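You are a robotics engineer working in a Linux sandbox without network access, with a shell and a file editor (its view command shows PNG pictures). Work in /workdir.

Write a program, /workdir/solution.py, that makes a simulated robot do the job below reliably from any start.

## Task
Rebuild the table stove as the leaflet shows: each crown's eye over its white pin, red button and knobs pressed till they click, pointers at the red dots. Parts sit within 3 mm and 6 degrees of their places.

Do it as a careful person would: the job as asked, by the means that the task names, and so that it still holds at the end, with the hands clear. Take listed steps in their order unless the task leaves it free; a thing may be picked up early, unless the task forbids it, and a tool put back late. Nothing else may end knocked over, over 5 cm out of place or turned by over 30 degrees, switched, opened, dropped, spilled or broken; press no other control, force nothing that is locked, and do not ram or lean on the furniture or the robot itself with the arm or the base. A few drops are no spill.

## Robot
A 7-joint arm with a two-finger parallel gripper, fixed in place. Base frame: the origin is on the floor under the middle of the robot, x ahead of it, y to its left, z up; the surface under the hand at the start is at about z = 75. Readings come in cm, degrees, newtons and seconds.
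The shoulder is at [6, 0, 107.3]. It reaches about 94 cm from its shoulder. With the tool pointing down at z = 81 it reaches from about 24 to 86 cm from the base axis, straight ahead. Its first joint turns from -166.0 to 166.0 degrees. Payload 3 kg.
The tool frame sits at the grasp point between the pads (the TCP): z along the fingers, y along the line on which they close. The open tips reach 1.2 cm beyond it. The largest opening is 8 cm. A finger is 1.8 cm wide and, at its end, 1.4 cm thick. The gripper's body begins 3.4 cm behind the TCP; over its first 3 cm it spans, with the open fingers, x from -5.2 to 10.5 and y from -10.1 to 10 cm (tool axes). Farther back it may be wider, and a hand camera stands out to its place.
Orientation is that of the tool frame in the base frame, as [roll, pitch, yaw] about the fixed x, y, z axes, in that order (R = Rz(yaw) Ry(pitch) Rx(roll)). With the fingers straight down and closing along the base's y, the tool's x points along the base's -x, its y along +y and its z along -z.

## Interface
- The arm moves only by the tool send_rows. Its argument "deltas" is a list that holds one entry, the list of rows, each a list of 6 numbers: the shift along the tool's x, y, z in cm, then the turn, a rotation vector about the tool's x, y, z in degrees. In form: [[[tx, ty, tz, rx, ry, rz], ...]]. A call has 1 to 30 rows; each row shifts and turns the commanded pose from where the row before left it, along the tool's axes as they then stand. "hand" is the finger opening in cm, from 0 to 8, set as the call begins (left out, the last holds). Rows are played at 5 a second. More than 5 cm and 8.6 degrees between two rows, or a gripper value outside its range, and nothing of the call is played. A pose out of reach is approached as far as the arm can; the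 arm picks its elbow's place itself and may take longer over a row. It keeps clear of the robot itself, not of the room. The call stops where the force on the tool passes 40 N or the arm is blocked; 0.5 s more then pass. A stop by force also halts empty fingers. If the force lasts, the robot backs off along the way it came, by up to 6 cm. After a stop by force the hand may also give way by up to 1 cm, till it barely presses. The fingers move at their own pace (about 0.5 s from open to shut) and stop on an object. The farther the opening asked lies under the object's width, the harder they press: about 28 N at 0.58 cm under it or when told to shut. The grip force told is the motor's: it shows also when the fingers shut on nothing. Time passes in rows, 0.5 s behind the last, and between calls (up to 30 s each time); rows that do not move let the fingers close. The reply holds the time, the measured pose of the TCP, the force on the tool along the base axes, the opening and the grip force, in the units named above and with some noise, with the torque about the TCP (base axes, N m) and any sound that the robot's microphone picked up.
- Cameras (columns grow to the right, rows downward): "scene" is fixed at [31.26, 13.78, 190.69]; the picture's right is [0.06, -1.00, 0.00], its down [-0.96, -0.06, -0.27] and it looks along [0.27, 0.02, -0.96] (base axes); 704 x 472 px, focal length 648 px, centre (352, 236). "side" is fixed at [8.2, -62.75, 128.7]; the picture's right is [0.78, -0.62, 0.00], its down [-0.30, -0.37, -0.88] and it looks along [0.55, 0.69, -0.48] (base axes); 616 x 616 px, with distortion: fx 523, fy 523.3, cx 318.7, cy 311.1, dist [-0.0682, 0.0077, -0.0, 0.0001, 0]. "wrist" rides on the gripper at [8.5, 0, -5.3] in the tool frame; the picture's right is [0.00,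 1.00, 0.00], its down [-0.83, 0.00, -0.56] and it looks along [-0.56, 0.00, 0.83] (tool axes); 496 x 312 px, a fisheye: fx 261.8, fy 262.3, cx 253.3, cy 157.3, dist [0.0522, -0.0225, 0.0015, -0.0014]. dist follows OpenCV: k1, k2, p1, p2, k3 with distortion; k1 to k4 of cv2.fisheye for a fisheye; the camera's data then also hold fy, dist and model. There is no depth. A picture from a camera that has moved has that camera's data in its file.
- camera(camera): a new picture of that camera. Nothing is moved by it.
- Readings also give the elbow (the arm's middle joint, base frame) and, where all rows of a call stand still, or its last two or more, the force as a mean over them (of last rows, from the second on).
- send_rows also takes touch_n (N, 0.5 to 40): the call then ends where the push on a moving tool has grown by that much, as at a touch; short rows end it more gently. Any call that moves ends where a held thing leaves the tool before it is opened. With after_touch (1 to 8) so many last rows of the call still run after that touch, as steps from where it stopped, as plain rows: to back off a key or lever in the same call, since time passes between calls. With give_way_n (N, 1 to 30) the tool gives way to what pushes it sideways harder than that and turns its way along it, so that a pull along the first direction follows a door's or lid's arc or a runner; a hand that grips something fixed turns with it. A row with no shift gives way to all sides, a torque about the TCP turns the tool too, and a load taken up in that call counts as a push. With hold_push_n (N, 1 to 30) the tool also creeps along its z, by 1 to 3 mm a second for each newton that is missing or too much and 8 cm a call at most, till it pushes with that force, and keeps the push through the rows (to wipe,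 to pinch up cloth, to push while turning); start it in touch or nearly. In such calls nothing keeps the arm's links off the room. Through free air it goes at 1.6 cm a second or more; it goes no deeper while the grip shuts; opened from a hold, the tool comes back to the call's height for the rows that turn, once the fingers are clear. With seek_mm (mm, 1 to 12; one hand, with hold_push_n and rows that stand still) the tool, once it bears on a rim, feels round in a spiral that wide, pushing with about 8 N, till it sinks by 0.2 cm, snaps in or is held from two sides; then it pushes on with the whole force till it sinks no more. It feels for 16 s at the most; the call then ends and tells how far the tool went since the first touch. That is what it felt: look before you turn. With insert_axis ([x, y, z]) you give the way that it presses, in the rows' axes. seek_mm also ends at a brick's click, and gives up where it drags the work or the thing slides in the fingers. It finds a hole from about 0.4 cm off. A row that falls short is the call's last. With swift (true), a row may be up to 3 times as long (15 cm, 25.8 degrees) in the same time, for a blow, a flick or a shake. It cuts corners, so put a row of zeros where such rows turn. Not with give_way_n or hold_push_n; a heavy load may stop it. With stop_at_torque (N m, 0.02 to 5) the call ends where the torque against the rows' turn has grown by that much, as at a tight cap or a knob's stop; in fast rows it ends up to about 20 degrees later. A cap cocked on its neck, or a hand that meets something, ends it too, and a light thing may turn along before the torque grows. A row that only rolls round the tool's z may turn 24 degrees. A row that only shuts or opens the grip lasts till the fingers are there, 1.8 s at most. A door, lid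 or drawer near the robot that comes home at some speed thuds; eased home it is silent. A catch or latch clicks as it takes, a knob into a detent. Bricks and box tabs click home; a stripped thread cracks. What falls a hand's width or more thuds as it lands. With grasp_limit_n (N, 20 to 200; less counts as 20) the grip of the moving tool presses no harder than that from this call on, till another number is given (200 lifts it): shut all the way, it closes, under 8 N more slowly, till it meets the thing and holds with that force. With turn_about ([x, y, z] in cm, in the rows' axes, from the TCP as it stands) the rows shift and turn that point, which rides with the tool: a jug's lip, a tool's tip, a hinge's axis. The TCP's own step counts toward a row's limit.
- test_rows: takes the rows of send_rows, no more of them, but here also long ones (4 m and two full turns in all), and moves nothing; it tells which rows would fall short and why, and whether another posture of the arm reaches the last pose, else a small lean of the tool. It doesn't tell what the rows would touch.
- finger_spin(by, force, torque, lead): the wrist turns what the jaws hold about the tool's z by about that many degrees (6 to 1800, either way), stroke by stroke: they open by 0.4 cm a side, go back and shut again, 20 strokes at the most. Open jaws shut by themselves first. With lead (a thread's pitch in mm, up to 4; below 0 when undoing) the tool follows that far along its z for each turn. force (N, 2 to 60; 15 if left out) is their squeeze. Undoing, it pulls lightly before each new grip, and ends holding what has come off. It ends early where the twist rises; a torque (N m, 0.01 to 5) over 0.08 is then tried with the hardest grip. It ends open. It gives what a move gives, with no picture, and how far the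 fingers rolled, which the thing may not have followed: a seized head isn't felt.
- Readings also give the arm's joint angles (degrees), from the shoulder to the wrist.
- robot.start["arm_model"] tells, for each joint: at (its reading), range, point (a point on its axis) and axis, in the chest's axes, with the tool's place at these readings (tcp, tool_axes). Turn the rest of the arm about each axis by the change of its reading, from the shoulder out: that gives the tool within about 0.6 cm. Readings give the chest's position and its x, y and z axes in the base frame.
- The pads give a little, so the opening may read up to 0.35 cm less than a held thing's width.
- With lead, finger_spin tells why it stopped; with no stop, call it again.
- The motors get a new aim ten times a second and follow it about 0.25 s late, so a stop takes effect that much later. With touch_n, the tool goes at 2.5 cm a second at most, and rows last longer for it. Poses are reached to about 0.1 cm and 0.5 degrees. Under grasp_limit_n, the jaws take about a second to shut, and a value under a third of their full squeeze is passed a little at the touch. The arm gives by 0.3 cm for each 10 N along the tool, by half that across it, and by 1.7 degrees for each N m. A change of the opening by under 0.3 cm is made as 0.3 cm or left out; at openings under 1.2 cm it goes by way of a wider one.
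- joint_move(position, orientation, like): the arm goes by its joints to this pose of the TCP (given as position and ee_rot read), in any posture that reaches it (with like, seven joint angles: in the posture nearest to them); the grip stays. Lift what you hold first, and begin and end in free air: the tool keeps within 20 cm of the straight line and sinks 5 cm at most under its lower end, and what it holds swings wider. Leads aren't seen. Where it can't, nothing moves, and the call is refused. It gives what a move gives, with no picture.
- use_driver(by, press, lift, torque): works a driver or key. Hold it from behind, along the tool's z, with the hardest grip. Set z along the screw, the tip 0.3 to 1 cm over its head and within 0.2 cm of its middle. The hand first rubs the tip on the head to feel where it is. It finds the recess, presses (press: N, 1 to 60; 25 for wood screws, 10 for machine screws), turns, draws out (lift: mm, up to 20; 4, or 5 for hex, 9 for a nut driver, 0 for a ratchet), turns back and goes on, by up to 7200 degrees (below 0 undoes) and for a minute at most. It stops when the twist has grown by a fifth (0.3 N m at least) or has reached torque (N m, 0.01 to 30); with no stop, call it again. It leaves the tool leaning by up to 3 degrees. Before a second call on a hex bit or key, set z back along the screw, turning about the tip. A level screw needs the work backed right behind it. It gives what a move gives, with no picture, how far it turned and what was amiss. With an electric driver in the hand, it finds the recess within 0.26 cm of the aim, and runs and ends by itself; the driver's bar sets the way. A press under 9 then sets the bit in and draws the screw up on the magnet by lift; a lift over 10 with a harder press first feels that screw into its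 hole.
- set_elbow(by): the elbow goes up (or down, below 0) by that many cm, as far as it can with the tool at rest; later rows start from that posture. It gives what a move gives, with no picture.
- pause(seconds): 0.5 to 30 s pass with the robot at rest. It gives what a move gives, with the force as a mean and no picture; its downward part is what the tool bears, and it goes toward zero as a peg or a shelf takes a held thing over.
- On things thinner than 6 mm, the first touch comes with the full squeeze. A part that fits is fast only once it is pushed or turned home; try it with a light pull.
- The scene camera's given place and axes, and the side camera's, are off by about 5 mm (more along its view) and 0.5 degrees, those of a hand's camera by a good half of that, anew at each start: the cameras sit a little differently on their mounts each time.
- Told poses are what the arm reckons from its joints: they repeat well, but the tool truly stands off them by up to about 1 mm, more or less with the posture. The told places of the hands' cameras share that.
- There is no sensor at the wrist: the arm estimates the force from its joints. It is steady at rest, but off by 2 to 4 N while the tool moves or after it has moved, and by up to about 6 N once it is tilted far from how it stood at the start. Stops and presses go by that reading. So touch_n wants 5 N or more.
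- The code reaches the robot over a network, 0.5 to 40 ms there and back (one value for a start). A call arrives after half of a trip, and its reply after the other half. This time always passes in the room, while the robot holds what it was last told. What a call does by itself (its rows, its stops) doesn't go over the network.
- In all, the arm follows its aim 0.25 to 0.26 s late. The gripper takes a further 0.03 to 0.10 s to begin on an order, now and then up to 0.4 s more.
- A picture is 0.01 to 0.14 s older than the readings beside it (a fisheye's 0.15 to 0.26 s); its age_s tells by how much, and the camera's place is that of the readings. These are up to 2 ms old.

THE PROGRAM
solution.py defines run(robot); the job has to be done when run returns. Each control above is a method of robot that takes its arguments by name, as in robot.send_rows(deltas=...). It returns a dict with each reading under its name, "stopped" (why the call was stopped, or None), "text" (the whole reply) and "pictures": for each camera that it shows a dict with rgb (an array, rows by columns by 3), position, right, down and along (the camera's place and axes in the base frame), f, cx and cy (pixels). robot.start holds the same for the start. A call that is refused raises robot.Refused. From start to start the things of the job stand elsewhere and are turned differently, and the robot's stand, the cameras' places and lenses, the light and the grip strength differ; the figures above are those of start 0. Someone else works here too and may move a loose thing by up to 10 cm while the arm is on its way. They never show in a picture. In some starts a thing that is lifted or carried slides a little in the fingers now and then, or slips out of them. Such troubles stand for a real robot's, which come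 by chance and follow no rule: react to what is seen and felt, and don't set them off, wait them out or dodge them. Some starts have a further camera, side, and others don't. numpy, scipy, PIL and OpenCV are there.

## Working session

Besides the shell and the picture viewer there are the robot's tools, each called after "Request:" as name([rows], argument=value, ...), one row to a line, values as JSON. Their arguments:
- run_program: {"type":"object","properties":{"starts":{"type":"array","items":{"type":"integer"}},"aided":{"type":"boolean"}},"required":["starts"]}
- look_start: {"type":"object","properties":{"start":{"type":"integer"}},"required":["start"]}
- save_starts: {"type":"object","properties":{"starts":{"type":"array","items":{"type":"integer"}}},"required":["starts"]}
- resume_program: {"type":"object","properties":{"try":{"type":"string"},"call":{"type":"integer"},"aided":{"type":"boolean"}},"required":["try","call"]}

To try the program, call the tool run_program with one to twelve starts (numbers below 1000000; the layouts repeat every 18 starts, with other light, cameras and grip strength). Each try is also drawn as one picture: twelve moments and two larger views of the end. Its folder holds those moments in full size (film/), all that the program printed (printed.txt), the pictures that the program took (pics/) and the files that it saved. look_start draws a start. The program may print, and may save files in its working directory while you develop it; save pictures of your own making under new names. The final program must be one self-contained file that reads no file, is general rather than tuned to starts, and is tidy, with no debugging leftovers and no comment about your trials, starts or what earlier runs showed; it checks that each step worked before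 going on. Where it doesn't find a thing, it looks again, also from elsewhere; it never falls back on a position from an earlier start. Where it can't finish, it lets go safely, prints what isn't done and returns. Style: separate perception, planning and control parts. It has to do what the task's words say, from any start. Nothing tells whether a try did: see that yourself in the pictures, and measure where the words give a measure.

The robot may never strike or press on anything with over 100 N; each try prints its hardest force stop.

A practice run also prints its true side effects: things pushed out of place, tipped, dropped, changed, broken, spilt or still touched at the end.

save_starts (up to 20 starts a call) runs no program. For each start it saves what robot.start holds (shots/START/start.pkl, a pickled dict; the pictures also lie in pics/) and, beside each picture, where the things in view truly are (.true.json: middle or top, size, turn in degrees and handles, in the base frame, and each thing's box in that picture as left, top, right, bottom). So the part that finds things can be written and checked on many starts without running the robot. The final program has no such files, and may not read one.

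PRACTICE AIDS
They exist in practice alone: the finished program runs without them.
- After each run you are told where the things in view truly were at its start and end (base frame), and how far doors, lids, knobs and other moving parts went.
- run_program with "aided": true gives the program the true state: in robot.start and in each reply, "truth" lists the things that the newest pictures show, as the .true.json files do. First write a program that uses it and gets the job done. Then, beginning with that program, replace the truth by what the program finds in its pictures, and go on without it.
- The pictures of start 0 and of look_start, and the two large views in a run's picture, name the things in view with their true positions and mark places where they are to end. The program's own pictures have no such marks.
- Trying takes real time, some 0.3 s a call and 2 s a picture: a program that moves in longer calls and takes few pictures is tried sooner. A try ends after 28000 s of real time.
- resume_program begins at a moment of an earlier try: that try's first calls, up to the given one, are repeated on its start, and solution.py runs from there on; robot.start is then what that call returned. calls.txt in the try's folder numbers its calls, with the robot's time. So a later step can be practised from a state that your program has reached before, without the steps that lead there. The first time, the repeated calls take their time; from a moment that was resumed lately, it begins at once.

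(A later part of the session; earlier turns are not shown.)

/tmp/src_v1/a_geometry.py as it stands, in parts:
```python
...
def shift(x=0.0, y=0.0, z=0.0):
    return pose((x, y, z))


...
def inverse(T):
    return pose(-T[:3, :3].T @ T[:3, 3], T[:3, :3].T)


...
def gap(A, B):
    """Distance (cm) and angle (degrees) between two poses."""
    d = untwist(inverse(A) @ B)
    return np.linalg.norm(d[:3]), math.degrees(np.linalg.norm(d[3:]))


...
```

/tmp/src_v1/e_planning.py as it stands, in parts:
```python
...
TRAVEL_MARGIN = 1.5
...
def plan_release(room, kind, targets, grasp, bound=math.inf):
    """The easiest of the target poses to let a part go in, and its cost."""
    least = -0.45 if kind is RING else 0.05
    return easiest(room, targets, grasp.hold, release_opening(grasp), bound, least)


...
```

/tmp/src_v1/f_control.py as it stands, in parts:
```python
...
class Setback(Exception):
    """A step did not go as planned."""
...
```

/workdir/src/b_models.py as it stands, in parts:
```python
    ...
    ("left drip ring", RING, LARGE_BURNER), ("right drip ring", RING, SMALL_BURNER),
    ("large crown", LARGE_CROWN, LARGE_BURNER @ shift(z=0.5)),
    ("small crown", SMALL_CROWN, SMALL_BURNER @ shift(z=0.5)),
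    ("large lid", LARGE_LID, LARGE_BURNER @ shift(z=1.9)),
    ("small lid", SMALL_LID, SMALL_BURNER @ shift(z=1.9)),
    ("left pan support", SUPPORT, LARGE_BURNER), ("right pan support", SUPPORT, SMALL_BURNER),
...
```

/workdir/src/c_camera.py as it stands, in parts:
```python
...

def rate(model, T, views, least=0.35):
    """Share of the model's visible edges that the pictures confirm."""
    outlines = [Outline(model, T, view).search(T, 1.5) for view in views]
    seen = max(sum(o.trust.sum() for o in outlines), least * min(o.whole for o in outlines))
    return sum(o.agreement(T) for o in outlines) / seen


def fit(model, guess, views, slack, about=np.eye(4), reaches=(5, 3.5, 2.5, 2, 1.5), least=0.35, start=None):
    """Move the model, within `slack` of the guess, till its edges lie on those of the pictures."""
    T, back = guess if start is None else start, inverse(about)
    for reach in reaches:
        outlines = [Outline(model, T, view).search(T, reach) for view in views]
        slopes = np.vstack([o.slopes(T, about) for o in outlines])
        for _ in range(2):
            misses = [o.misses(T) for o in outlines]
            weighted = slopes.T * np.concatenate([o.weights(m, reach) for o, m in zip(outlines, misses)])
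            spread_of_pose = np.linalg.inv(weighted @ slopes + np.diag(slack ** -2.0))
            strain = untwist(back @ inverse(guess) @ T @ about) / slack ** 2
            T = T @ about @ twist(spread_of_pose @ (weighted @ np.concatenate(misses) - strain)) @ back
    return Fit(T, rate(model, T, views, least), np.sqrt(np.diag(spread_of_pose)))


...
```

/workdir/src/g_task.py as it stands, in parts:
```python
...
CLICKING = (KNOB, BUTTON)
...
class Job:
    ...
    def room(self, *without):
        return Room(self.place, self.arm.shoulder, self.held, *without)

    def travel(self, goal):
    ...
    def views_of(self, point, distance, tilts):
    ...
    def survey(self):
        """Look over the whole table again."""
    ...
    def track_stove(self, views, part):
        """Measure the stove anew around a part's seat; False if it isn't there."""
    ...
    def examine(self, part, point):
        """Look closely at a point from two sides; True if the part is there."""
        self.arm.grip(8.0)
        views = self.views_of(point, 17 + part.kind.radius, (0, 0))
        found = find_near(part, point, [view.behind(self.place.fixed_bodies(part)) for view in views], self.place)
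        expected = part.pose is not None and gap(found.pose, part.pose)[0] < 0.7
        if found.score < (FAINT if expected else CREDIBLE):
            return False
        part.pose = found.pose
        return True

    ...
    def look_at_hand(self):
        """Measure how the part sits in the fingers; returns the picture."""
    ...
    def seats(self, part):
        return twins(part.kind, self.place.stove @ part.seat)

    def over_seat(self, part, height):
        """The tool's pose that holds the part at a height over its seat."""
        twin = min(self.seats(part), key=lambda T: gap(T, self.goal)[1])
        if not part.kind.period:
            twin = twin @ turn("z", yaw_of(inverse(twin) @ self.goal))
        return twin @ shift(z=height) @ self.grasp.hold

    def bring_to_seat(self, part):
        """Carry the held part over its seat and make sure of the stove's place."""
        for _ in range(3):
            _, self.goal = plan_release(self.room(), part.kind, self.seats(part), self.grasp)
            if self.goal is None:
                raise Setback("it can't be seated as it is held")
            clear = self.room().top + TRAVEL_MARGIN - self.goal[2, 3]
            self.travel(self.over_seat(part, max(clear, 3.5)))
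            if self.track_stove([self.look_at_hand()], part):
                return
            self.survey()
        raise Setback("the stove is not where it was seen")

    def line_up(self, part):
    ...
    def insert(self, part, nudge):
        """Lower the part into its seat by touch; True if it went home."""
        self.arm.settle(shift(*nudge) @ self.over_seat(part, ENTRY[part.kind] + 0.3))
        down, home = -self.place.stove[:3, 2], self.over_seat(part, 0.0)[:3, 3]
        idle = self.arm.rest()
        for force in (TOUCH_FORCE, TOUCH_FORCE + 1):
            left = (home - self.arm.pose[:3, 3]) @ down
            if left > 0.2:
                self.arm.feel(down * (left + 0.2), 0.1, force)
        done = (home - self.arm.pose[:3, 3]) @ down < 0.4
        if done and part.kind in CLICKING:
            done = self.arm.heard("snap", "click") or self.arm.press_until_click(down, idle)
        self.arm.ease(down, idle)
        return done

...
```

View /workdir/start0/pics/000_scene.png

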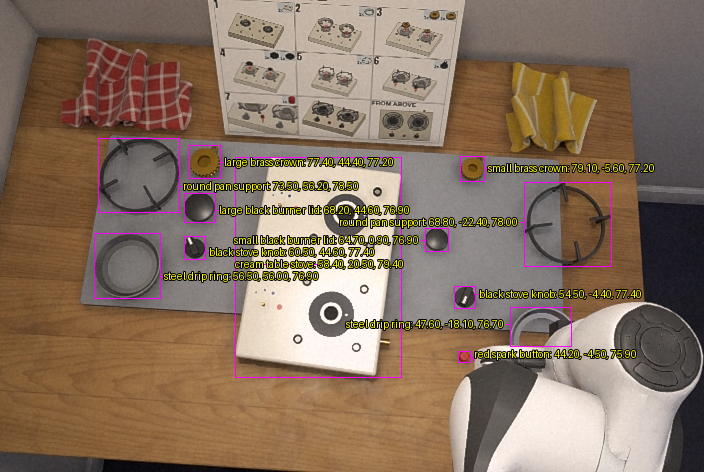

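```bash
cd /workdir && export OMP_NUM_THREADS=1 OPENBLAS_NUM_THREADS=1 && cat dev/q2.py && grep -n "calibrate\|track_stove" runs/010_start2/log.txt | awk '{print $1,$2,$6,$7}' | tr '\n' ';' | cut -c1-3000; python dev/q2.py 010_start2 570 592
```

```text
exec(open('/workdir/dev/lib.py').read())
r=Rec(sys.argv[1]); ids=r.pics(int(sys.argv[2]),int(sys.argv[3])); print(ids)
ims=[]
for i in ids:
    v=r.view(i); im=(255*(v.rgb[:,:,::-1]/255.)**0.75).astype(np.uint8); im=cv2.resize(im,(744,468),interpolation=cv2.INTER_CUBIC); cv2.putText(im,str(i),(10,30),0,1,(0,255,0),2); ims.append(im)
grid(ims,2)
1:#20 t35 stove (66.70;10:#47 t84 score 0.79;12:#51 t88 score 0.74;14:#55 t91 score 0.74;17:#64 t102 score 0.76;28:#89 t133 score 0.78;30:#93 t137 score 0.70;33:#102 t148 score 0.76;63:#181 t278 score 0.75;65:#184 t280 score 0.75;67:#194 t293 score 0.79;78:#217 t323 score 0.68;80:#221 t326 score 0.71;83:#230 t337 score 0.73;94:#253 t368 score 0.73;96:#257 t371 score 0.74;99:#266 t382 score 0.74;102:#272 t388 score 0.76;113:#294 t417 score 0.68;115:#298 t420 score 0.70;119:#308 t432 score 0.72;130:#333 t473 score 0.71;132:#337 t477 score 0.72;134:#341 t480 score 0.75;137:#349 t492 score 0.74;148:#373 t526 score 0.58;150:#377 t530 score 0.58;155:#387 t541 score 0.59;160:#397 t553 score 0.58;162:#400 t556 score 0.58;167:#410 t567 score 0.61;172:#420 t578 score 0.59;177:#429 t588 score 0.62;190:#469 t646 score 0.67;192:#473 t650 score 0.61;197:#483 t661 score 0.59;199:#486 t664 score 0.59;204:#495 t674 score 0.61;206:#499 t678 score 0.56;210:#509 t692 score 0.68;221:#536 t725 score 0.74;223:#540 t728 score 0.74;227:#556 t747 score 0.73;238:#583 t777 score 0.37;242:#589 t789 score 0.37;
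[571, 579, 583, 585, 589]
```

View /workdir/v/a.png

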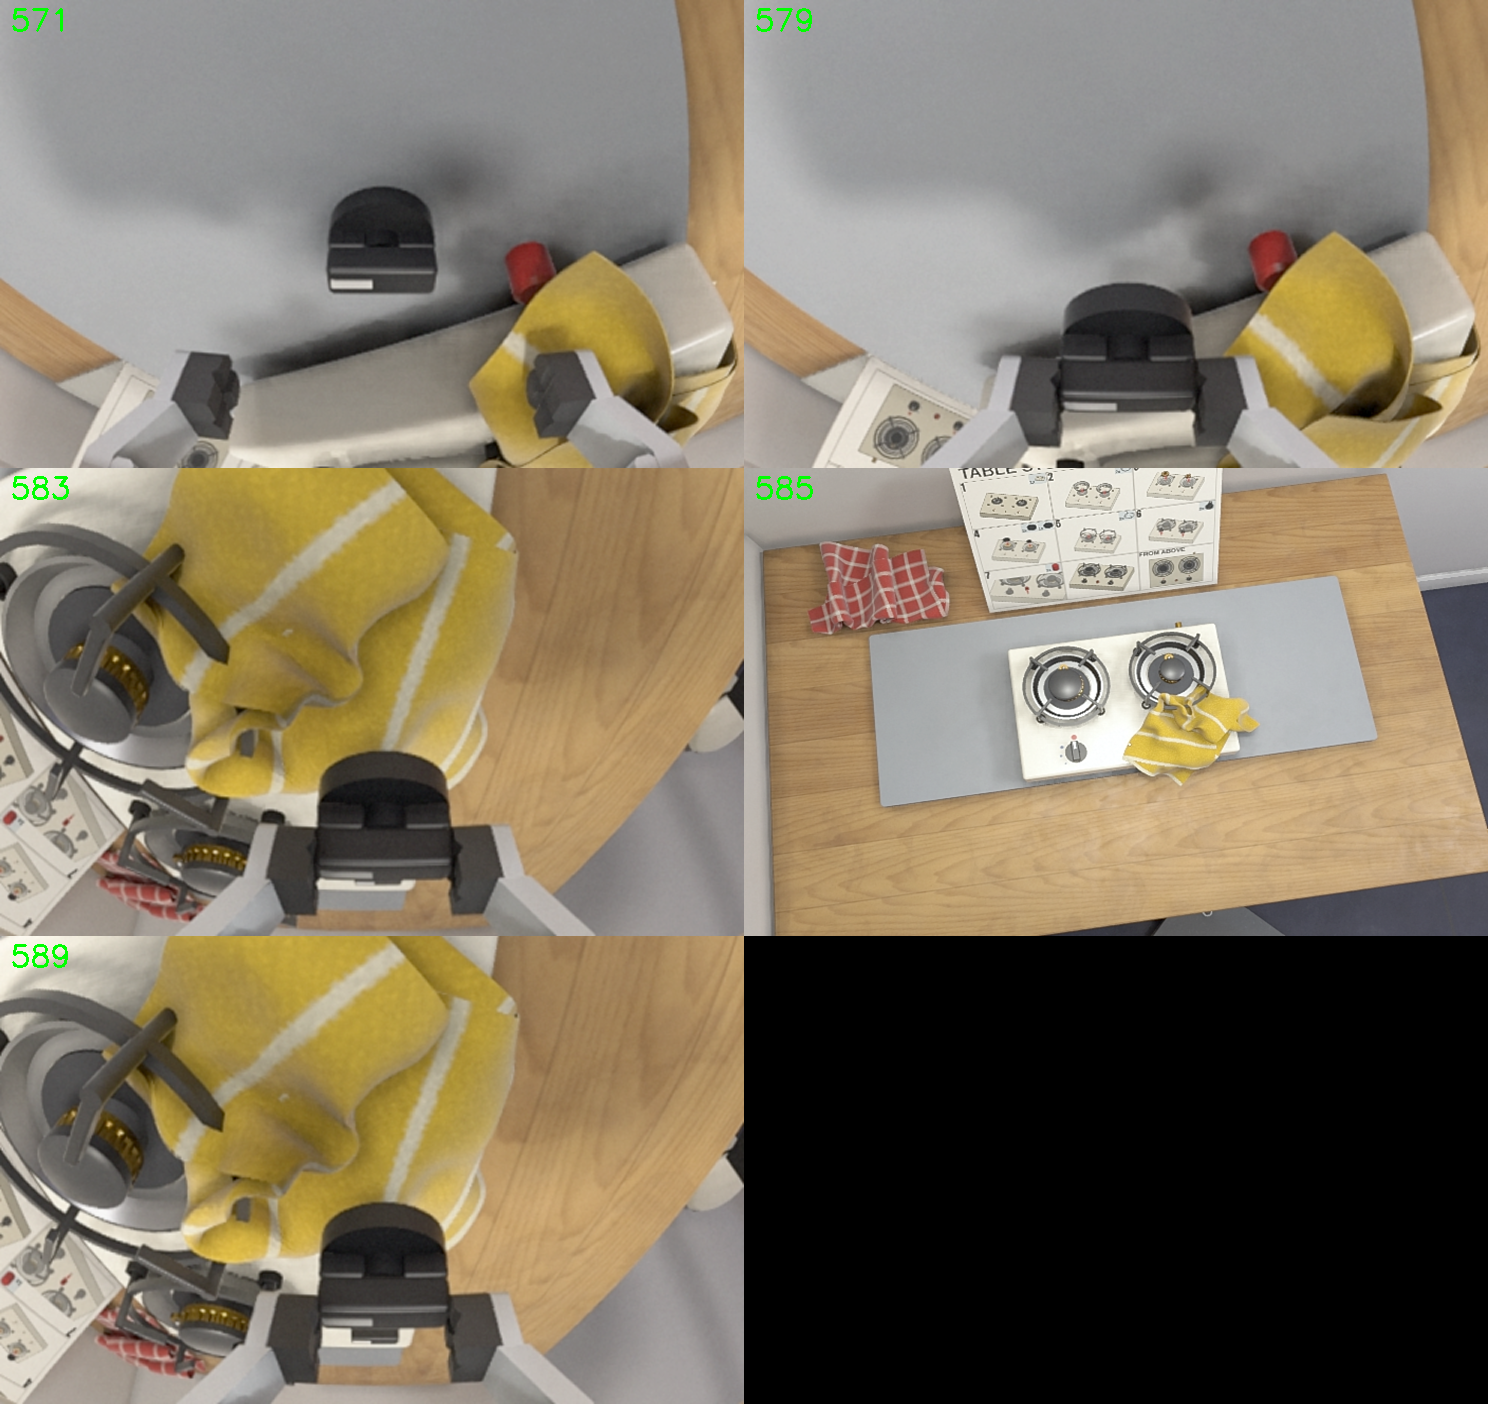

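```bash
cd /workdir && cp -r src /tmp/src_v2 && python - <<'P'
import re
def sub(f,a,b):
    s=open(f).read(); assert s.count(a)==1,(f,a,s.count(a)); open(f,'w').write(s.replace(a,b))
f='src/b_models.py'
sub(f,'LARGE_BURNER @ shift(z=0.5)','LARGE_BURNER @ shift(z=0.45)')
sub(f,'SMALL_BURNER @ shift(z=0.5)','SMALL_BURNER @ shift(z=0.45)')
sub(f,'LARGE_BURNER @ shift(z=1.9)','LARGE_BURNER @ shift(z=1.78)')
sub(f,'SMALL_BURNER @ shift(z=1.9)','SMALL_BURNER @ shift(z=1.78)')
f='src/c_camera.py'
sub(f,', least=0.35, start=None):',', least=0.35):')
sub(f,'guess if start is None else start, inverse(about)','guess, inverse(about)')
f='src/g_task.py'
sub(f,'''        for _ in range(3):
            _, self.goal = plan_release(self.room(), part.kind, self.seats(part), self.grasp)
            if self.goal is None:
                raise Setback("it can't be seated as it is held")
            clear = self.room().top + TRAVEL_MARGIN - self.goal[2, 3]
            self.travel(self.over_seat(part, max(clear, 3.5)))
            if self.track_stove([self.look_at_hand()], part):
                return
            self.survey()
        raise Setback("the stove is not where it was seen")
''','''        _, self.goal = plan_release(self.room(), part.kind, self.seats(part), self.grasp)
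        if self.goal is None:
            raise Setback("it can't be seated as it is held")
        clear = self.room().top + TRAVEL_MARGIN - self.goal[2, 3]
        self.travel(self.over_seat(part, max(clear, 3.5)))
        if not self.track_stove([self.look_at_hand()], part):
            raise Setback("the stove is not where it was seen")
''')
sub(f,'@ down < 0.4','@ down < (0.4 if part.kind in CLICKING else 0.25)')
sub(f,'''        views = self.views_of(point, 17 + part.kind.radius, (0, 0))
        found = find_near''','''        try:
            views = self.views_of(point, 17 + part.kind.radius, (0, 0))
        except Setback:
            return False
        found = find_near''')
sub(f,'gap(found.pose, part.pose)[0] < 0.7','gap(found.pose, part.pose)[0] < 1.2')
P
./build.sh dev
```

```text
import 0.5
```

Request:
run_program(starts=[3,4,5,6,8,9])

```text
start 3: the program ran to its end; ended at 756 s after 590 calls; force stops 0; side effects: none; picture: runs/022_start3/film.png
truly, at the start (base frame, cm): cream table stove middle [43.6, 52.1, 80.0], turned -45.0 degrees; steel drip ring middle [14.5, 72.5, 76.9], turned -45.0 degrees; large brass crown middle [37.5, 79.0, 77.2], turned -70.0 degrees; large black burner lid middle [30.8, 72.7, 76.9], turned -45.0 degrees; round pan support middle [26.4, 84.6, 78.5], turned -55.0 degrees; steel drip ring middle [64.6, 22.0, 76.9], turned -48.0 degrees; small brass crown middle [70.5, 46.0, 77.2], turned -20.0 degrees; small black burner lid middle [64.2, 39.3, 76.9], turned -45.0 degrees; round pan support middle [76.2, 34.9, 78.5], turned -35.0 degrees; black stove knob middle [20.8, 60.0, 77.4], turned -1.0 degrees; black stove knob middle [58.8, 33.9, 77.4], turned -75.0 degrees; red spark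 button middle [52.8, 20.6, 75.9], turned -23.0 degrees; grey stove board middle [45.8, 54.2, 75.6], turned -45.0 degrees
truly, at the end (base frame, cm): cream table stove middle [43.6, 52.1, 80.0], turned -45.0 degrees; steel drip ring middle [39.0, 60.0, 82.4], turned -117.0 degrees; large brass crown middle [39.5, 60.4, 83.2], turned -44.0 degrees; large black burner lid middle [39.1, 60.0, 84.3], turned -98.0 degrees; round pan support middle [39.1, 60.0, 84.0], turned 46.0 degrees; steel drip ring middle [51.6, 47.5, 82.4], turned -26.0 degrees; small brass crown middle [52.0, 48.0, 83.2], turned -45.0 degrees; small black burner lid middle [51.7, 47.6, 84.3], turned -23.0 degrees; round pan support middle [51.5, 47.6, 84.0], turned 136.0 degrees; black stove knob middle [30.8, 51.8, 83.0], turned -45.0 degrees; black stove knob middle [43.3, 39.3, 83.0], turned -45.0 degrees; red spark button middle [37.1, 45.6, 82.6], turned -33.0 degrees
#70 t109 >>> The right drip ring: it is no longer where it was.
#306 t403 >>> The small lid: it does not go into its seat.
#590 t756 >>> The stove is rebuilt.

start 4: the program ran to its end; ended at 723 s after 567 calls; force stops 0; side effects: none; picture: runs/022_start4/film.png
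truly, at the start (base frame, cm): cream table stove middle [63.5, 20.9, 79.4], turned 0.0 degrees; steel drip ring middle [61.5, 51.0, 76.9], turned -90.0 degrees; large brass crown middle [82.4, 39.4, 77.2], turned -115.0 degrees; large black burner lid middle [73.2, 39.6, 76.9], turned -90.0 degrees; round pan support middle [78.5, 51.2, 78.5], turned -100.0 degrees; steel drip ring middle [55.9, -26.2, 76.6], turned -34.0 degrees; small brass crown middle [82.4, -7.4, 77.2], turned -65.0 degrees; small black burner lid middle [73.2, -7.6, 76.9], turned -90.0 degrees; round pan support middle [73.7, -25.3, 78.0], turned 176.0 degrees; black stove knob middle [65.5, 39.6, 77.4], turned -60.0 degrees; black stove knob middle [61.5, -14.4, 77.4], turned -144.0 degrees; red spark button middle [53.2, -13.8, 75.9], turned 92.0 degrees
truly, at the end (base frame, cm): cream table stove middle [63.5, 20.9, 79.4], turned 0.0 degrees; steel drip ring middle [72.1, 23.4, 82.2], turned -169.0 degrees; large brass crown middle [54.8, 23.7, 82.3], turned -34.0 degrees; large black burner lid middle [54.4, 23.2, 83.4], turned -137.0 degrees; round pan support middle [72.1, 23.4, 83.8], turned 180.0 degrees; steel drip ring middle [54.6, 23.3, 81.5], turned 104.0 degrees; small brass crown middle [72.1, 23.8, 83.0], turned -1.0 degrees; small black burner lid middle [72.1, 23.2, 84.1], turned -51.0 degrees; round pan support middle [54.5, 23.3, 83.1], turned 90.0 degrees; black stove knob middle [72.2, 11.6, 82.7], turned 0.0 degrees; black stove knob middle [54.6, 11.6, 82.0], turned 1.0 degrees; red spark button middle [63.4, 11.6, 82.0], turned 115.0 degrees
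#257 t335 >>> The large lid: it does not go into its seat.
#521 t659 >>> The red button: no grasp is in reach.
#567 t723 >>> The stove is rebuilt.

start 5: the program ran to its end; ended at 603 s after 478 calls; force stops 0; side effects: none; picture: runs/022_start5/film.png
truly, at the start (base frame, cm): cream table stove middle [62.7, 21.0, 80.0], turned -90.0 degrees; steel drip ring middle [56.5, 56.0, 76.9], turned -90.0 degrees; large brass crown middle [77.4, 44.4, 77.2], turned -115.0 degrees; large black burner lid middle [68.2, 44.6, 76.9], turned -90.0 degrees; round pan support middle [73.5, 56.2, 78.5], turned -100.0 degrees; steel drip ring middle [55.1, -23.9, 76.6], turned 118.0 degrees; small brass crown middle [77.4, -2.4, 77.2], turned -65.0 degrees; small black burner lid middle [68.2, -2.6, 76.9], turned -90.0 degrees; round pan support middle [75.5, -17.8, 78.5], turned -60.0 degrees; black stove knob middle [60.5, 44.6, 77.4], turned -60.0 degrees; black stove knob middle [56.3, -8.7, 77.4], turned 156.0 degrees; red spark button middle [45.3, -8.3, 75.9], turned -177.0 degrees
truly, at the end (base frame, cm): cream table stove middle [62.7, 21.0, 80.0], turned -90.0 degrees; steel drip ring middle [65.1, 29.8, 82.4], turned -159.0 degrees; large brass crown middle [65.6, 29.8, 83.2], turned -90.0 degrees; large black burner lid middle [65.1, 29.8, 84.3], turned 170.0 degrees; round pan support middle [65.2, 29.8, 84.0], turned 0.0 degrees; steel drip ring middle [65.2, 12.1, 82.4], turned 44.0 degrees; small brass crown middle [65.7, 12.2, 83.2], turned -89.0 degrees; small black burner lid middle [65.2, 12.1, 84.3], turned -29.0 degrees; round pan support middle [65.1, 12.2, 84.0], turned 179.0 degrees; black stove knob middle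 [53.4, 29.8, 83.0], turned -90.0 degrees; black stove knob middle [53.4, 12.2, 83.0], turned -89.0 degrees; red spark button middle [53.4, 21.0, 82.6], turned -160.0 degrees
#478 t603 >>> The stove is rebuilt.

start 6: the program ran to its end; ended at 822 s after 554 calls; force stops 0; side effects: none; picture: runs/022_start6/film.png
truly, at the start (base frame, cm): cream table stove middle [57.5, 10.8, 80.0], turned 92.0 degrees; steel drip ring middle [56.5, 46.0, 76.9], turned -90.0 degrees; large brass crown middle [77.4, 34.4, 77.2], turned -115.0 degrees; large black burner lid middle [68.2, 34.6, 76.9], turned -90.0 degrees; round pan support middle [73.5, 46.2, 78.5], turned -100.0 degrees; steel drip ring middle [54.1, -29.1, 76.9], turned -57.0 degrees; small brass crown middle [78.5, -15.1, 77.2], turned -2.0 degrees; small black burner lid middle [68.2, -12.6, 76.9], turned -90.0 degrees; round pan support middle [74.5, -28.9, 78.0], turned 169.0 degrees; black stove knob middle [60.5, 34.6, 77.4], turned -60.0 degrees; black stove knob middle [60.6, -14.9, 77.4], turned -31.0 degrees; red spark button middle [44.0, -15.2, 75.9], turned 120.0 degrees; grey stove board middle [65.7, 11.0, 75.6], turned -90.0 degrees
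truly, at the end (base frame, cm): cream table stove middle [57.5, 10.8, 80.0], turned 92.0 degrees; steel drip ring middle [54.8, 19.6, 82.4], turned 176.0 degrees; large brass crown middle [54.7, 1.9, 83.2], turned 92.0 degrees; large black burner lid middle [55.2, 1.9, 84.3], turned -169.0 degrees; round pan support middle [54.8, 19.5, 84.0], turned 2.0 degrees; steel drip ring middle [55.4, 1.9, 82.4], turned -4.0 degrees; small brass crown middle [54.3, 19.5, 83.2], turned 91.0 degrees; small black burner lid middle [54.8, 19.5, 84.3], turned 57.0 degrees; round pan support middle [55.3, 1.9, 84.0], turned 2.0 degrees; black stove knob middle [60.5, 34.6, 77.4], turned -60.0 degrees; black stove knob middle [67.1, 2.3, 83.0], turned 92.0 degrees; red spark button middle [44.0, -15.2, 75.9], turned 120.0 degrees
#445 t600 >>> The right knob: no grasp is in reach.
#463 t641 >>> The right knob: it is not to be seen.
#498 t711 >>> The right knob: it is not to be seen.
#525 t765 >>> The right knob: it is not to be seen.
#543 t806 >>> The right knob: it is not to be seen.
#546 t811 >>> The right knob: the arm fell short of its goal.
#549 t815 >>> The right knob: the arm fell short of its goal.
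#552 t820 >>> Stopped: the arm fell short of its goal.
#554 t822 >>> Not done: right knob, red button.

start 8: the program ran to its end; ended at 1055 s after 820 calls; force stops 0; side effects: none; picture: runs/022_start8/film.png
truly, at the start (base frame, cm): cream table stove middle [67.7, 16.0, 80.0], turned -90.0 degrees; steel drip ring middle [61.5, 51.0, 76.9], turned -90.0 degrees; large brass crown middle [82.4, 39.4, 77.2], turned -115.0 degrees; large black burner lid middle [73.2, 39.6, 76.9], turned -90.0 degrees; round pan support middle [78.5, 51.2, 78.5], turned -100.0 degrees; steel drip ring middle [61.5, -19.0, 76.9], turned -90.0 degrees; small brass crown middle [81.2, -12.1, 77.2], turned -117.0 degrees; small black burner lid middle [73.2, -7.6, 76.9], turned -90.0 degrees; round pan support middle [81.2, -28.0, 78.0], turned -71.0 degrees; black stove knob middle [65.5, 39.6, 77.4], turned -60.0 degrees; black stove knob middle [65.5, -7.6, 77.4], turned -120.0 degrees; red spark button middle [53.0, -17.9, 75.9], turned -24.0 degrees; grey stove board middle [70.7, 16.0, 75.6], turned -90.0 degrees
truly, at the end (base frame, cm): cream table stove middle [67.7, 16.0, 80.0], turned -90.0 degrees; steel drip ring middle [70.0, 24.9, 82.4], turned -158.0 degrees; large brass crown middle [70.6, 24.8, 83.2], turned -90.0 degrees; large black burner lid middle [70.0, 24.8, 84.3], turned 164.0 degrees; round pan support middle [70.2, 24.8, 84.0], turned 0.0 degrees; steel drip ring middle [70.1, 7.1, 82.4], turned -73.0 degrees; small brass crown middle [70.6, 7.2, 83.2], turned -90.0 degrees; small black burner lid middle [70.1, 7.3, 84.3], turned -152.0 degrees; round pan support middle [70.1, 7.2, 84.0], turned 90.0 degrees;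 black stove knob middle [58.4, 24.8, 83.0], turned -90.0 degrees; black stove knob middle [58.4, 7.2, 83.0], turned -90.0 degrees; red spark button middle [58.4, 16.0, 82.6], turned -21.0 degrees
#34 t71 >>> The left drip ring: it is no longer where it was.
#304 t426 >>> The large lid: it does not go into its seat.
#445 t595 >>> The small lid: it does not go into its seat.
#535 t700 >>> The small lid: it does not go into its seat.
#820 t1055 >>> The stove is rebuilt.

start 9: the program ran to its end; ended at 582 s after 403 calls; force stops 0; side effects: none; picture: runs/022_start9/film.png
truly, at the start (base frame, cm): cream table stove middle [62.7, 21.0, 80.0], turned -90.0 degrees; steel drip ring middle [56.5, 56.0, 76.9], turned -90.0 degrees; large brass crown middle [77.4, 44.4, 77.2], turned -115.0 degrees; large black burner lid middle [68.2, 44.6, 76.9], turned -90.0 degrees; round pan support middle [73.5, 56.2, 78.5], turned -100.0 degrees; steel drip ring middle [49.7, -15.5, 76.9], turned 30.0 degrees; small brass crown middle [77.4, -2.3, 77.2], turned -65.0 degrees; small black burner lid middle [68.2, -2.6, 76.9], turned -90.0 degrees; round pan support middle [70.9, -15.9, 78.5], turned 102.0 degrees; black stove knob middle [60.5, 44.6, 77.4], turned -60.0 degrees; black stove knob middle [60.5, -2.6, 77.4], turned -120.0 degrees; red spark button middle [55.1, -4.6, 77.1], turned 43.0 degrees; grey stove board middle [65.7, 21.0, 75.6], turned -90.0 degrees
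truly, at the end (base frame, cm): cream table stove middle [62.7, 21.0, 80.0], turned -90.0 degrees; steel drip ring middle [65.1, 12.2, 82.4], turned -41.0 degrees; large brass crown middle [65.6, 29.8, 83.2], turned -88.0 degrees; large black burner lid middle [65.2, 29.9, 84.3], turned 9.0 degrees; round pan support middle [73.5, 56.2, 78.5], turned -100.0 degrees; steel drip ring middle [65.1, 29.8, 82.4], turned -122.0 degrees; small brass crown middle [65.6, 12.3, 83.2], turned -91.0 degrees; small black burner lid middle [65.0, 12.3, 84.3], turned 123.0 degrees; round pan support middle [65.0, 29.9, 84.0], turned -90.0 degrees; black stove knob middle [60.5, 44.6, 77.4], turned -60.0 degrees; black stove knob middle [60.5, -2.6, 77.4], turned -120.0 degrees; red spark button middle [55.1, -4.6, 77.1], turned 43.0 degrees
#41 t77 >>> The left drip ring: it does not sit in the fingers as it should.
#183 t283 >>> The small crown: the fingers did not close on it.
#387 t555 >>> The right pan support: there is no free way.
#389 t563 >>> The right pan support: there is no free way.
#391 t565 >>> The right pan support: there is no free way.
#393 t568 >>> The right pan support: there is no free way.
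#395 t571 >>> The right pan support: there is no free way.
#397 t574 >>> The right pan support: there is no free way.
#399 t576 >>> The right pan support: there is no free way.
#401 t579 >>> Stopped: there is no free way.
#403 t582 >>> Not done: right pan support, left knob, right knob, red button.
```

```bash
cd /workdir; grep -h "insert" runs/022_*/log.txt | grep lid | cut -c1-150; echo; sed -n '/#3[0-9] /,/#10[0-9] /p' runs/022_start9/log.txt | cut -c1-200 | head -50
```

```text
#222 t307 insert large lid True left [0.04 -0.01 -0.04 | 0.1 0.1 0.2] head 95 lean 9 reach 62.5 bend 58 roll -30 j7 -10.0
#259 t352 insert small lid False left [-0.06 0.01 -0.40 | -0.2 -0.1 -0.1] head -145 lean 2 reach 58.2 bend 47 roll -169 j7 -137.5
#268 t362 insert small lid False left [-0.05 -0.00 -0.33 | -0.1 -0.2 -0.2] head -145 lean 3 reach 58.3 bend 48 roll -170 j7 -138.4
#278 t372 insert small lid False left [0.03 0.02 -0.48 | 0.0 -0.4 -0.2] head -145 lean 3 reach 58.4 bend 48 roll -170 j7 -138.7
#287 t382 insert small lid False left [-0.11 0.01 -0.33 | -0.1 -0.1 -0.0] head -145 lean 3 reach 58.2 bend 47 roll -169 j7 -138.4
#296 t392 insert small lid False left [0.01 -0.09 -0.51 | 0.2 0.2 -0.2] head -145 lean 2 reach 58.2 bend 47 roll -170 j7 -138.6
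#305 t402 insert small lid False left [-0.08 0.06 -0.27 | -0.1 -0.2 -0.1] head -145 lean 3 reach 58.2 bend 47 roll -169 j7 -138.3
#346 t456 insert small lid False left [0.01 -0.01 -0.29 | -0.1 -0.0 -0.0] head -145 lean 1 reach 57.0 bend 42 roll -169 j7 -136.9
#355 t466 insert small lid False left [-0.03 -0.12 -0.26 | -0.3 0.0 0.0] head -145 lean 1 reach 56.9 bend 42 roll -168 j7 -136.7
#365 t477 insert small lid True left [0.05 0.07 -0.21 | 0.4 -0.1 -0.0] head -145 lean 1 reach 56.9 bend 42 roll -170 j7 -137.4
#209 t284 insert large lid False left [0.02 0.05 -0.41 | -0.4 -0.1 -0.1] head 60 lean 11 reach 48.1 bend 43 roll -25 j7 -24.4
#218 t294 insert large lid False left [-0.01 -0.01 -0.41 | -0.3 0.1 0.1] head 60 lean 11 reach 48.2 bend 43 roll -24 j7 -24.1
#227 t303 insert large lid False left [-0.04 0.00 -0.39 | -0.2 -0.1 -0.1] head 60 lean 10 reach 48.1 bend 42 roll -25 j7 -24.5
#236 t313 insert large lid False left [0.08 0.03 -0.40 | -0.1 0.3 0.2] head 60 lean 11 reach 48.1 bend 43 roll -24 j7 -23.8
#246 t323 insert large lid False left [-0.06 0.06 -0.41 | -0.1 0.1 -0.4] head 61 lean 11 reach 48.2 bend 43 roll -25 j7 -24.3
#256 t334 insert large lid False left [0.07 0.02 -0.40 | -0.2 0.1 0.1] head 60 lean 11 reach 48.1 bend 43 roll -25 j7 -24.0
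#298 t387 insert large lid True left [0.02 0.01 -0.05 | -0.0 0.3 0.1] head 40 lean 2 reach 44.7 bend 29 roll -12 j7 -8.9
#334 t430 insert small lid True left [-0.01 0.02 -0.07 | 0.1 -0.3 -0.2] head 90 lean 2 reach 60.6 bend 45 roll -69 j7 -63.4
#204 t270 insert large lid True left [0.03 -0.02 -0.06 | 0.1 0.2 0.2] head -0 lean 8 reach 60.2 bend 55 roll 23 j7 28.9
#242 t313 insert small lid True left [-0.07 0.04 -0.06 | -0.0 -0.1 0.2] head 140 lean 2 reach 52.2 bend 40 roll -130 j7 -113.9
#208 t276 insert large lid False left [-0.04 0.01 -0.26 | 0.2 -0.2 -0.1] head -28 lean 4 reach 42.2 bend 34 roll 27 j7 13.2
#218 t286 insert large lid False left [0.03 -0.03 -0.29 | 0.0 0.1 -0.0] head -28 lean 4 reach 42.1 bend 34 roll 27 j7 13.5
#228 t297 insert large lid False left [-0.09 0.04 -0.26 | 0.2 -0.1 0.3] head -28 lean 4 reach 42.2 bend 34 roll 27 j7 14.2
#238 t308 insert large lid True left [0.12 -0.08 -0.24 | -0.2 0.0 0.3] head -29 lean 5 reach 42.0 bend 34 roll 26 j7 13.5
#283 t370 insert small lid True left [0.01 -0.02 -0.24 | -0.1 0.1 -0.1] head 51 lean 4 reach 45.0 bend 36 roll -26 j7 -26.4
#256 t372 insert large lid False left [-0.00 0.02 -0.32 | -0.5 -0.1 0.2] head 180 lean 4 reach 58.6 bend 41 roll -156 j7 -137.1
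#265 t382 insert large lid False left [0.02 0.02 -0.31 | -0.5 0.2 -0.3] head -180 lean 4 reach 58.6 bend 41 roll -156 j7 -137.4
#275 t394 insert large lid False left [0.08 0.07 -0.32 | -0.6 -0.1 0.5] head 180 lean 4 reach 58.7 bend 41 roll -156 j7 -137.1
#284 t404 insert large lid False left [-0.15 0.00 -0.36 | -0.0 0.0 0.0] head -180 lean 4 reach 58.5 bend 41 roll -157 j7 -137.6
#294 t415 insert large lid False left [-0.07 -0.09 -0.36 | -0.1 -0.1 0.5] head 180 lean 4 reach 58.6 bend 41 roll -156 j7 -137.1
#303 t425 insert large lid False left [0.03 0.06 -0.36 | 0.5 0.1 -0.0] head -180 lean 4 reach 58.5 bend 40 roll -157 j7 -138.1
#346 t481 insert large lid False left [-0.08 -0.03 -0.28 | -0.2 -0.1 -0.0] head 0 lean 0 reach 59.9 bend 46 roll 21 j7 23.7
#355 t492 insert large lid True left [-0.03 -0.03 -0.23 | 0.1 0.2 0.1] head 0 lean 0 reach 60.0 bend 47 roll 21 j7 23.8
#395 t539 insert small lid False left [-0.05 0.01 -0.28 | -0.2 0.2 -0.1] head -30 lean 3 reach 54.6 bend 37 roll 39 j7 37.0
#404 t550 insert small lid False left [-0.06 0.09 -0.34 | -0.1 -0.0 -0.1] head -30 lean 4 reach 54.5 bend 36 roll 39 j7 37.3
#414 t561 insert small lid False left [-0.03 0.06 -0.29 | 0.3 0.1 -0.0] head -30 lean 4 reach 54.6 bend 37 roll 40 j7 37.6
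#424 t572 insert small lid False left [0.10 -0.04 -0.31 | -0.1 -0.2 -0.2] head -30 lean 4 reach 54.2 bend 36 roll 40 j7 37.3
#434 t583 insert small lid False left [0.04 0.12 -0.30 | 0.0 0.2 -0.0] head -30 lean 4 reach 54.6 bend 37 roll 40 j7 37.4
#444 t594 insert small lid False left [-0.05 -0.01 -0.27 | -0.1 -0.1 0.1] head -30 lean 4 reach 54.6 bend 37 roll 40 j7 37.2
#486 t646 insert small lid False left [-0.04 0.02 -0.34 | 0.0 0.1 -0.0] head 30 lean 0 reach 55.6 bend 41 roll -24 j7 -20.1
#496 t657 insert small lid False left [-0.03 0.04 -0.29 | -0.4 0.0 -0.0] head 30 lean 1 reach 55.5 bend 41 roll -24 j7 -20.6
#505 t667 insert small lid False left [-0.05 -0.04 -0.33 | 0.0 0.2 0.0] head 30 lean 1 reach 55.6 bend 41 roll -24 j7 -20.2
#514 t677 insert small lid False left [0.04 0.08 -0.27 | 0.4 0.1 0.1] head 30 lean 1 reach 55.4 bend 40 roll -23 j7 -19.7
#524 t688 insert small lid False left [-0.16 0.08 -0.32 | -0.2 0.1 -0.4] head 31 lean 1 reach 55.6 bend 41 roll -24 j7 -20.8
#534 t699 insert small lid False left [-0.00 -0.05 -0.31 | -0.2 0.3 -0.0] head 30 lean 0 reach 55.6 bend 41 roll -24 j7 -20.3
#576 t754 insert small lid True left [0.02 0.01 -0.16 | 0.2 -0.2 -0.2] head -20 lean 0 reach 55.8 bend 42 roll 26 j7 25.3
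#249 t365 insert large lid True left [0.05 -0.00 -0.00 | 0.0 0.1 -0.1] head -160 lean 8 reach 54.5 bend 30 roll -172 j7 -141.1
#290 t417 insert small lid False left [-0.03 0.08 -0.25 | -0.3 0.1 -0.0] head -50 lean 3 reach 50.8 bend 34 roll 65 j7 70.2
#300 t428 insert small lid False left [0.04 -0.01 -0.41 | 0.1 0.1 0.1] head -50 lean 3 reach 51.0 bend 35 roll 66 j7 71.0
#310 t439 insert small lid False left [-0.14 0.08 -0.35 | 0.3 0.1 0.2] head -50 lean 3 reach 51.1 bend 35 roll 66 j7 70.3
#319 t450 insert small lid True left [0.03 -0.01 -0.24 | -0.4 0.0 -0.2] head -50 lean 3 reach 50.7 bend 34 roll 65 j7 70.0

#33 t68   fit in take score 0.76 change [-0.04 0.04 -0.06 | 0.5 0.2 0.0]
#40 t77    ! stopped in row 1: the held thing left the tool; the commande None [50.73, 56.1, 82.67] [0.0, -1.2, -1.3] 0.0 
#41 t77 find_in_hand score 0.15 change [-0.00 0.15 -0.11 | 7.4 0.8 -0.2] width 0.0
#41 t77 >>> The left drip ring: it does not sit in the fingers as it should.
#46 t88   fit in survey score 0.90 change [-0.00 0.00 -0.00 | 0.0 -0.0 0.0]
#46 t88 take_stock left drip ring (56.04 55.94 75.24 yaw 0.0 lean 1.4); right drip ring (49.65 -15.71 76.15 yaw -0.0 lean 0.9); large crown (76.81 44.97 74.93 yaw -115.5 lean 6.3); small crown (76.93 
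#53 t105   identify 2 views score 0.78 (49.71 -15.50 76.17 yaw -0.9 lean 0.6)
#53 t105   fit in find_near score 0.78 change [0.00 -0.00 -0.03 | 0.0 0.5 -0.2]
#53 t105 examine left drip ring at [ 49.7 -15.7  76.9] -> True (49.71 -15.50 76.17 yaw 176.0 lean 0.5)
#53 t105 plan_grasp left drip ring cost 0.5 [0.00 -5.86 1.96 | 15.0 0.0 0.0] head -14 lean 15 reach 41.8 bend 28 roll -43
#57 t110   fit in take score 0.76 change [0.03 0.03 -0.04 | 0.1 -0.4 0.1]
#65 t119 find_in_hand score 0.68 change [-0.36 -0.02 -0.03 | 0.4 3.6 -0.2] width 0.23
#71 t131 find_in_hand score 0.68 change [-0.01 0.00 0.01 | -0.6 0.0 0.1] width 0.23
#71 t131   fit in track_stove score 0.78 change [-0.02 0.02 0.01 | 0.0 -0.0 0.0]
#75 t135 find_in_hand score 0.69 change [-0.00 -0.01 -0.01 | 0.1 0.0 -0.1] width 0.23
#75 t135   fit in track_stove score 0.73 change [0.01 0.01 0.02 | -0.0 -0.0 0.0]
#78 t140 insert left drip ring True left [-0.09 -0.00 0.04 | 0.0 -0.1 0.0] head -169 lean 29 reach 62.8 bend 64 roll -136 j7 -149.2
#83 t146   fit in track_stove score 0.78 change [-0.03 -0.01 -0.00 | -0.0 0.0 0.0]
#83 t146   fit in sits_well score 0.70 change [0.09 -0.04 -0.10 | 0.1 0.0 0.0]
#83 t146 sits_well left drip ring True [0.09 -0.04 -0.10 | 0.1 0.0 0.0]
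#83 t146 install ==== left drip ring True
#91 t157   identify 2 views score 0.06 (51.92 -16.41 76.01 yaw -0.0 lean 8.0)
#91 t157   fit in find_near score 0.06 change [0.00 0.00 0.15 | 0.1 0.1 0.0]
#91 t157   identify 2 views score 0.17 (47.54 -15.32 81.43 yaw -1.9 lean 73.2)
#91 t157 examine right drip ring at [ 49.7 -15.7  76.9] -> False (49.65 -15.71 76.15 yaw -0.0 lean 0.9)
#93 t163   fit in survey score 0.89 change [0.04 -0.03 -0.02 | 0.0 -0.0 0.0]
#93 t163 take_stock right drip ring None; large crown (76.85 44.95 74.83 yaw -115.6 lean 4.8); small crown (76.93 -3.32 75.16 yaw -63.2 lean 10.5); large lid (68.21 44.52 76.28 yaw -0.0 lean 0.4); sma
#100 t182   identify 2 views score 0.74 (56.21 55.82 76.14 yaw -0.2 lean 0.5)
```

```bash
cd /workdir && sed -n '/#16[0-9] /,/#21[0-9] /p' runs/022_start9/log.txt | cut -c1-200 | head -24; echo ...; sed -n '/^#3[3-9][0-9] /,$p' runs/022_start9/log.txt | cut -c1-260 | head -44
```

```text
#163 t258    ! stopped in row 15: the force on the tool changed by as much  None [64.84, 29.6, 84.59] [0.3, -2.0, 1.5] 5.46 
#163 t258 insert large crown True left [0.02 -0.02 -0.06 | -0.2 0.2 -0.2] head 41 lean 15 reach 52.4 bend 19 roll -23 j7 4.4
#168 t264   fit in track_stove score 0.70 change [0.00 -0.00 -0.03 | 0.0 0.1 0.1]
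#168 t264   fit in sits_well score 0.74 change [0.04 -0.03 0.04 | -0.3 -0.4 0.7]
#168 t264 sits_well large crown True [0.04 -0.03 0.04 | -0.3 -0.4 0.7]
#168 t264 install ==== large crown True
#175 t273   identify 2 views score 0.81 (76.93 -2.60 76.21 yaw -65.4 lean 0.8)
#175 t273   fit in find_near score 0.80 change [-0.00 -0.01 0.01 | 0.2 -0.0 0.3]
#175 t273 examine small crown at [76.9 -3.1 76.2] -> True (76.92 -2.61 76.21 yaw -65.1 lean 0.2)
#175 t273 plan_grasp small crown cost 0.1 [0.00 0.00 2.35 | -0.0 -0.0 -125.0] head 170 lean 0 reach 62.6 bend 44 roll -172
#179 t277   fit in take score 0.77 change [-0.00 0.02 0.05 | 0.3 -0.1 0.2]
#183 t283 >>> The small crown: the fingers did not close on it.
#193 t295   identify 2 views score 0.76 (73.58 -3.28 76.22 yaw -72.3 lean 0.9)
#193 t295   fit in find_near score 0.75 change [0.00 -0.02 0.02 | 0.2 -0.0 0.2]
#193 t295 examine small crown at [76.9 -2.6 77.3] -> True (73.56 -3.29 76.22 yaw -72.0 lean 0.2)
#193 t295 plan_grasp small crown cost 0.6 [0.11 0.13 2.34 | -9.1 -4.2 -129.7] head 158 lean 8 reach 62.1 bend 52 roll -164
#197 t301   fit in take score 0.83 change [0.02 0.03 0.02 | 0.6 0.0 -0.1]
#205 t310 find_in_hand score 0.73 change [-0.09 -0.03 0.04 | 0.9 0.7 4.7] width 4.03
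#209 t314 find_in_hand score 0.77 change [0.00 0.05 -0.03 | -0.4 -0.2 -0.3] width 4.03
#209 t314   fit in track_stove score 0.72 change [-0.02 -0.02 0.06 | -0.0 -0.1 -0.1]
#212 t316 find_in_hand score 0.78 change [0.00 0.00 -0.03 | 0.5 0.0 0.4] width 4.03
...
#331 t465   identify 2 views score 0.07 (55.79 57.03 76.45 yaw 16.6 lean 17.1)
#331 t465   fit in find_near score 0.04 change [-0.00 0.08 -0.06 | -0.1 0.1 0.2]
#331 t465   identify 2 views score 0.15 (55.73 60.77 83.67 yaw 35.6 lean 129.1)
#331 t465 examine left pan support at [55.5 57.5 77.3] -> False (55.97 58.25 75.50 yaw 78.0 lean 24.1)
#333 t475   fit in survey score 0.78 change [0.01 -0.01 0.02 | 0.0 -0.0 -0.0]
#333 t475 take_stock left pan support (67.25 13.33 83.45 yaw 38.3 lean 29.8); right pan support (70.95 -16.01 76.40 yaw 11.8 lean 0.3); left knob (60.54 44.51 76.30 yaw -59.4 lean 0.7); right knob (60.51 -2.71 76.18 yaw -116.6 lean 1.4); red button (55.07 -4.7
#340 t493   identify 2 views score 0.78 (70.92 -15.90 76.28 yaw 11.6 lean 0.2)
#340 t493   fit in find_near score 0.78 change [0.00 -0.00 0.08 | 0.1 0.2 0.0]
#340 t493 examine left pan support at [ 70.9 -16.   78.4] -> True (70.92 -15.90 76.28 yaw 11.6 lean 0.2)
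#340 t493 plan_grasp left pan support cost 0.2 [4.63 4.63 3.95 | 0.0 0.0 45.0] head 147 lean 0 reach 52.4 bend 33 roll -158
#344 t500   fit in take score 0.77 change [0.01 0.02 -0.01 | -0.0 -0.1 0.0]
#352 t509 find_in_hand score 0.77 change [-0.01 0.00 -0.02 | 0.2 0.3 0.1] width 0.68
#356 t518 find_in_hand score 0.41 change [0.09 0.11 -0.02 | 1.0 1.4 5.2] width 0.68
#356 t518   fit in track_stove score 0.65 change [0.01 0.01 0.01 | -0.0 0.1 -0.0]
#360 t521 find_in_hand score 0.64 change [-0.03 -0.09 0.00 | -1.3 0.9 -1.5] width 0.68
#360 t521   fit in track_stove score 0.72 change [-0.03 0.01 0.01 | -0.0 -0.0 -0.1]
#364 t525 find_in_hand score 0.65 change [0.01 -0.04 -0.01 | -0.1 0.1 -0.1] width 0.68
#364 t525   fit in track_stove score 0.71 change [0.03 0.00 -0.02 | 0.0 0.0 0.0]
#369 t532 insert left pan support True left [0.07 0.01 -0.04 | 0.1 0.1 0.1] head -49 lean 3 reach 60.0 bend 48 roll 68 j7 73.2
#374 t538   fit in track_stove score 0.71 change [0.03 -0.04 0.08 | 0.1 0.6 0.1]
#374 t538   fit in sits_well score 0.73 change [-0.06 -0.05 -0.14 | -0.3 -0.9 -0.2]
#374 t538 sits_well left pan support False [-0.06 -0.05 -0.14 | -0.3 -0.9 -0.2]
#380 t545   fit in track_stove score 0.79 change [-0.03 0.04 -0.09 | -0.1 -0.5 -0.1]
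#380 t545   fit in sits_well score 0.63 change [-0.04 -0.08 0.04 | -0.3 -0.1 -0.1]
#380 t545 sits_well left pan support True [-0.04 -0.08 0.04 | -0.3 -0.1 -0.1]
#380 t545 install ==== left pan support True
#387 t555   identify 2 views score 0.03 (72.83 -15.15 76.61 yaw 17.3 lean 14.6)
#387 t555   fit in find_near score 0.03 change [0.20 -0.57 0.22 | 0.0 -0.2 -0.3]
#387 t555   identify 2 views score 0.06 (71.91 -17.05 84.62 yaw 6.4 lean 126.0)
#387 t555 examine right pan support at [ 70.9 -16.   78.4] -> False (70.95 -16.01 76.40 yaw 11.8 lean 0.3)
#387 t555 >>> The right pan support: there is no free way.
#389 t563 >>> The right pan support: there is no free way.
#391 t565 >>> The right pan support: there is no free way.
#393 t568 >>> The right pan support: there is no free way.
#395 t571 >>> The right pan support: there is no free way.
#397 t574 >>> The right pan support: there is no free way.
#399 t576 >>> The right pan support: there is no free way.
#401 t579 install ==== right pan support False
#401 t579 >>> Stopped: there is no free way.
#403 t582    ! None None [73.77, -18.74, 123.87] [0.1, 0.7, 0.3] 8.01 SHORT
#403 t582 >>> Not done: right pan support, left knob, right knob, red button.
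#403 t582 cpu 64
```

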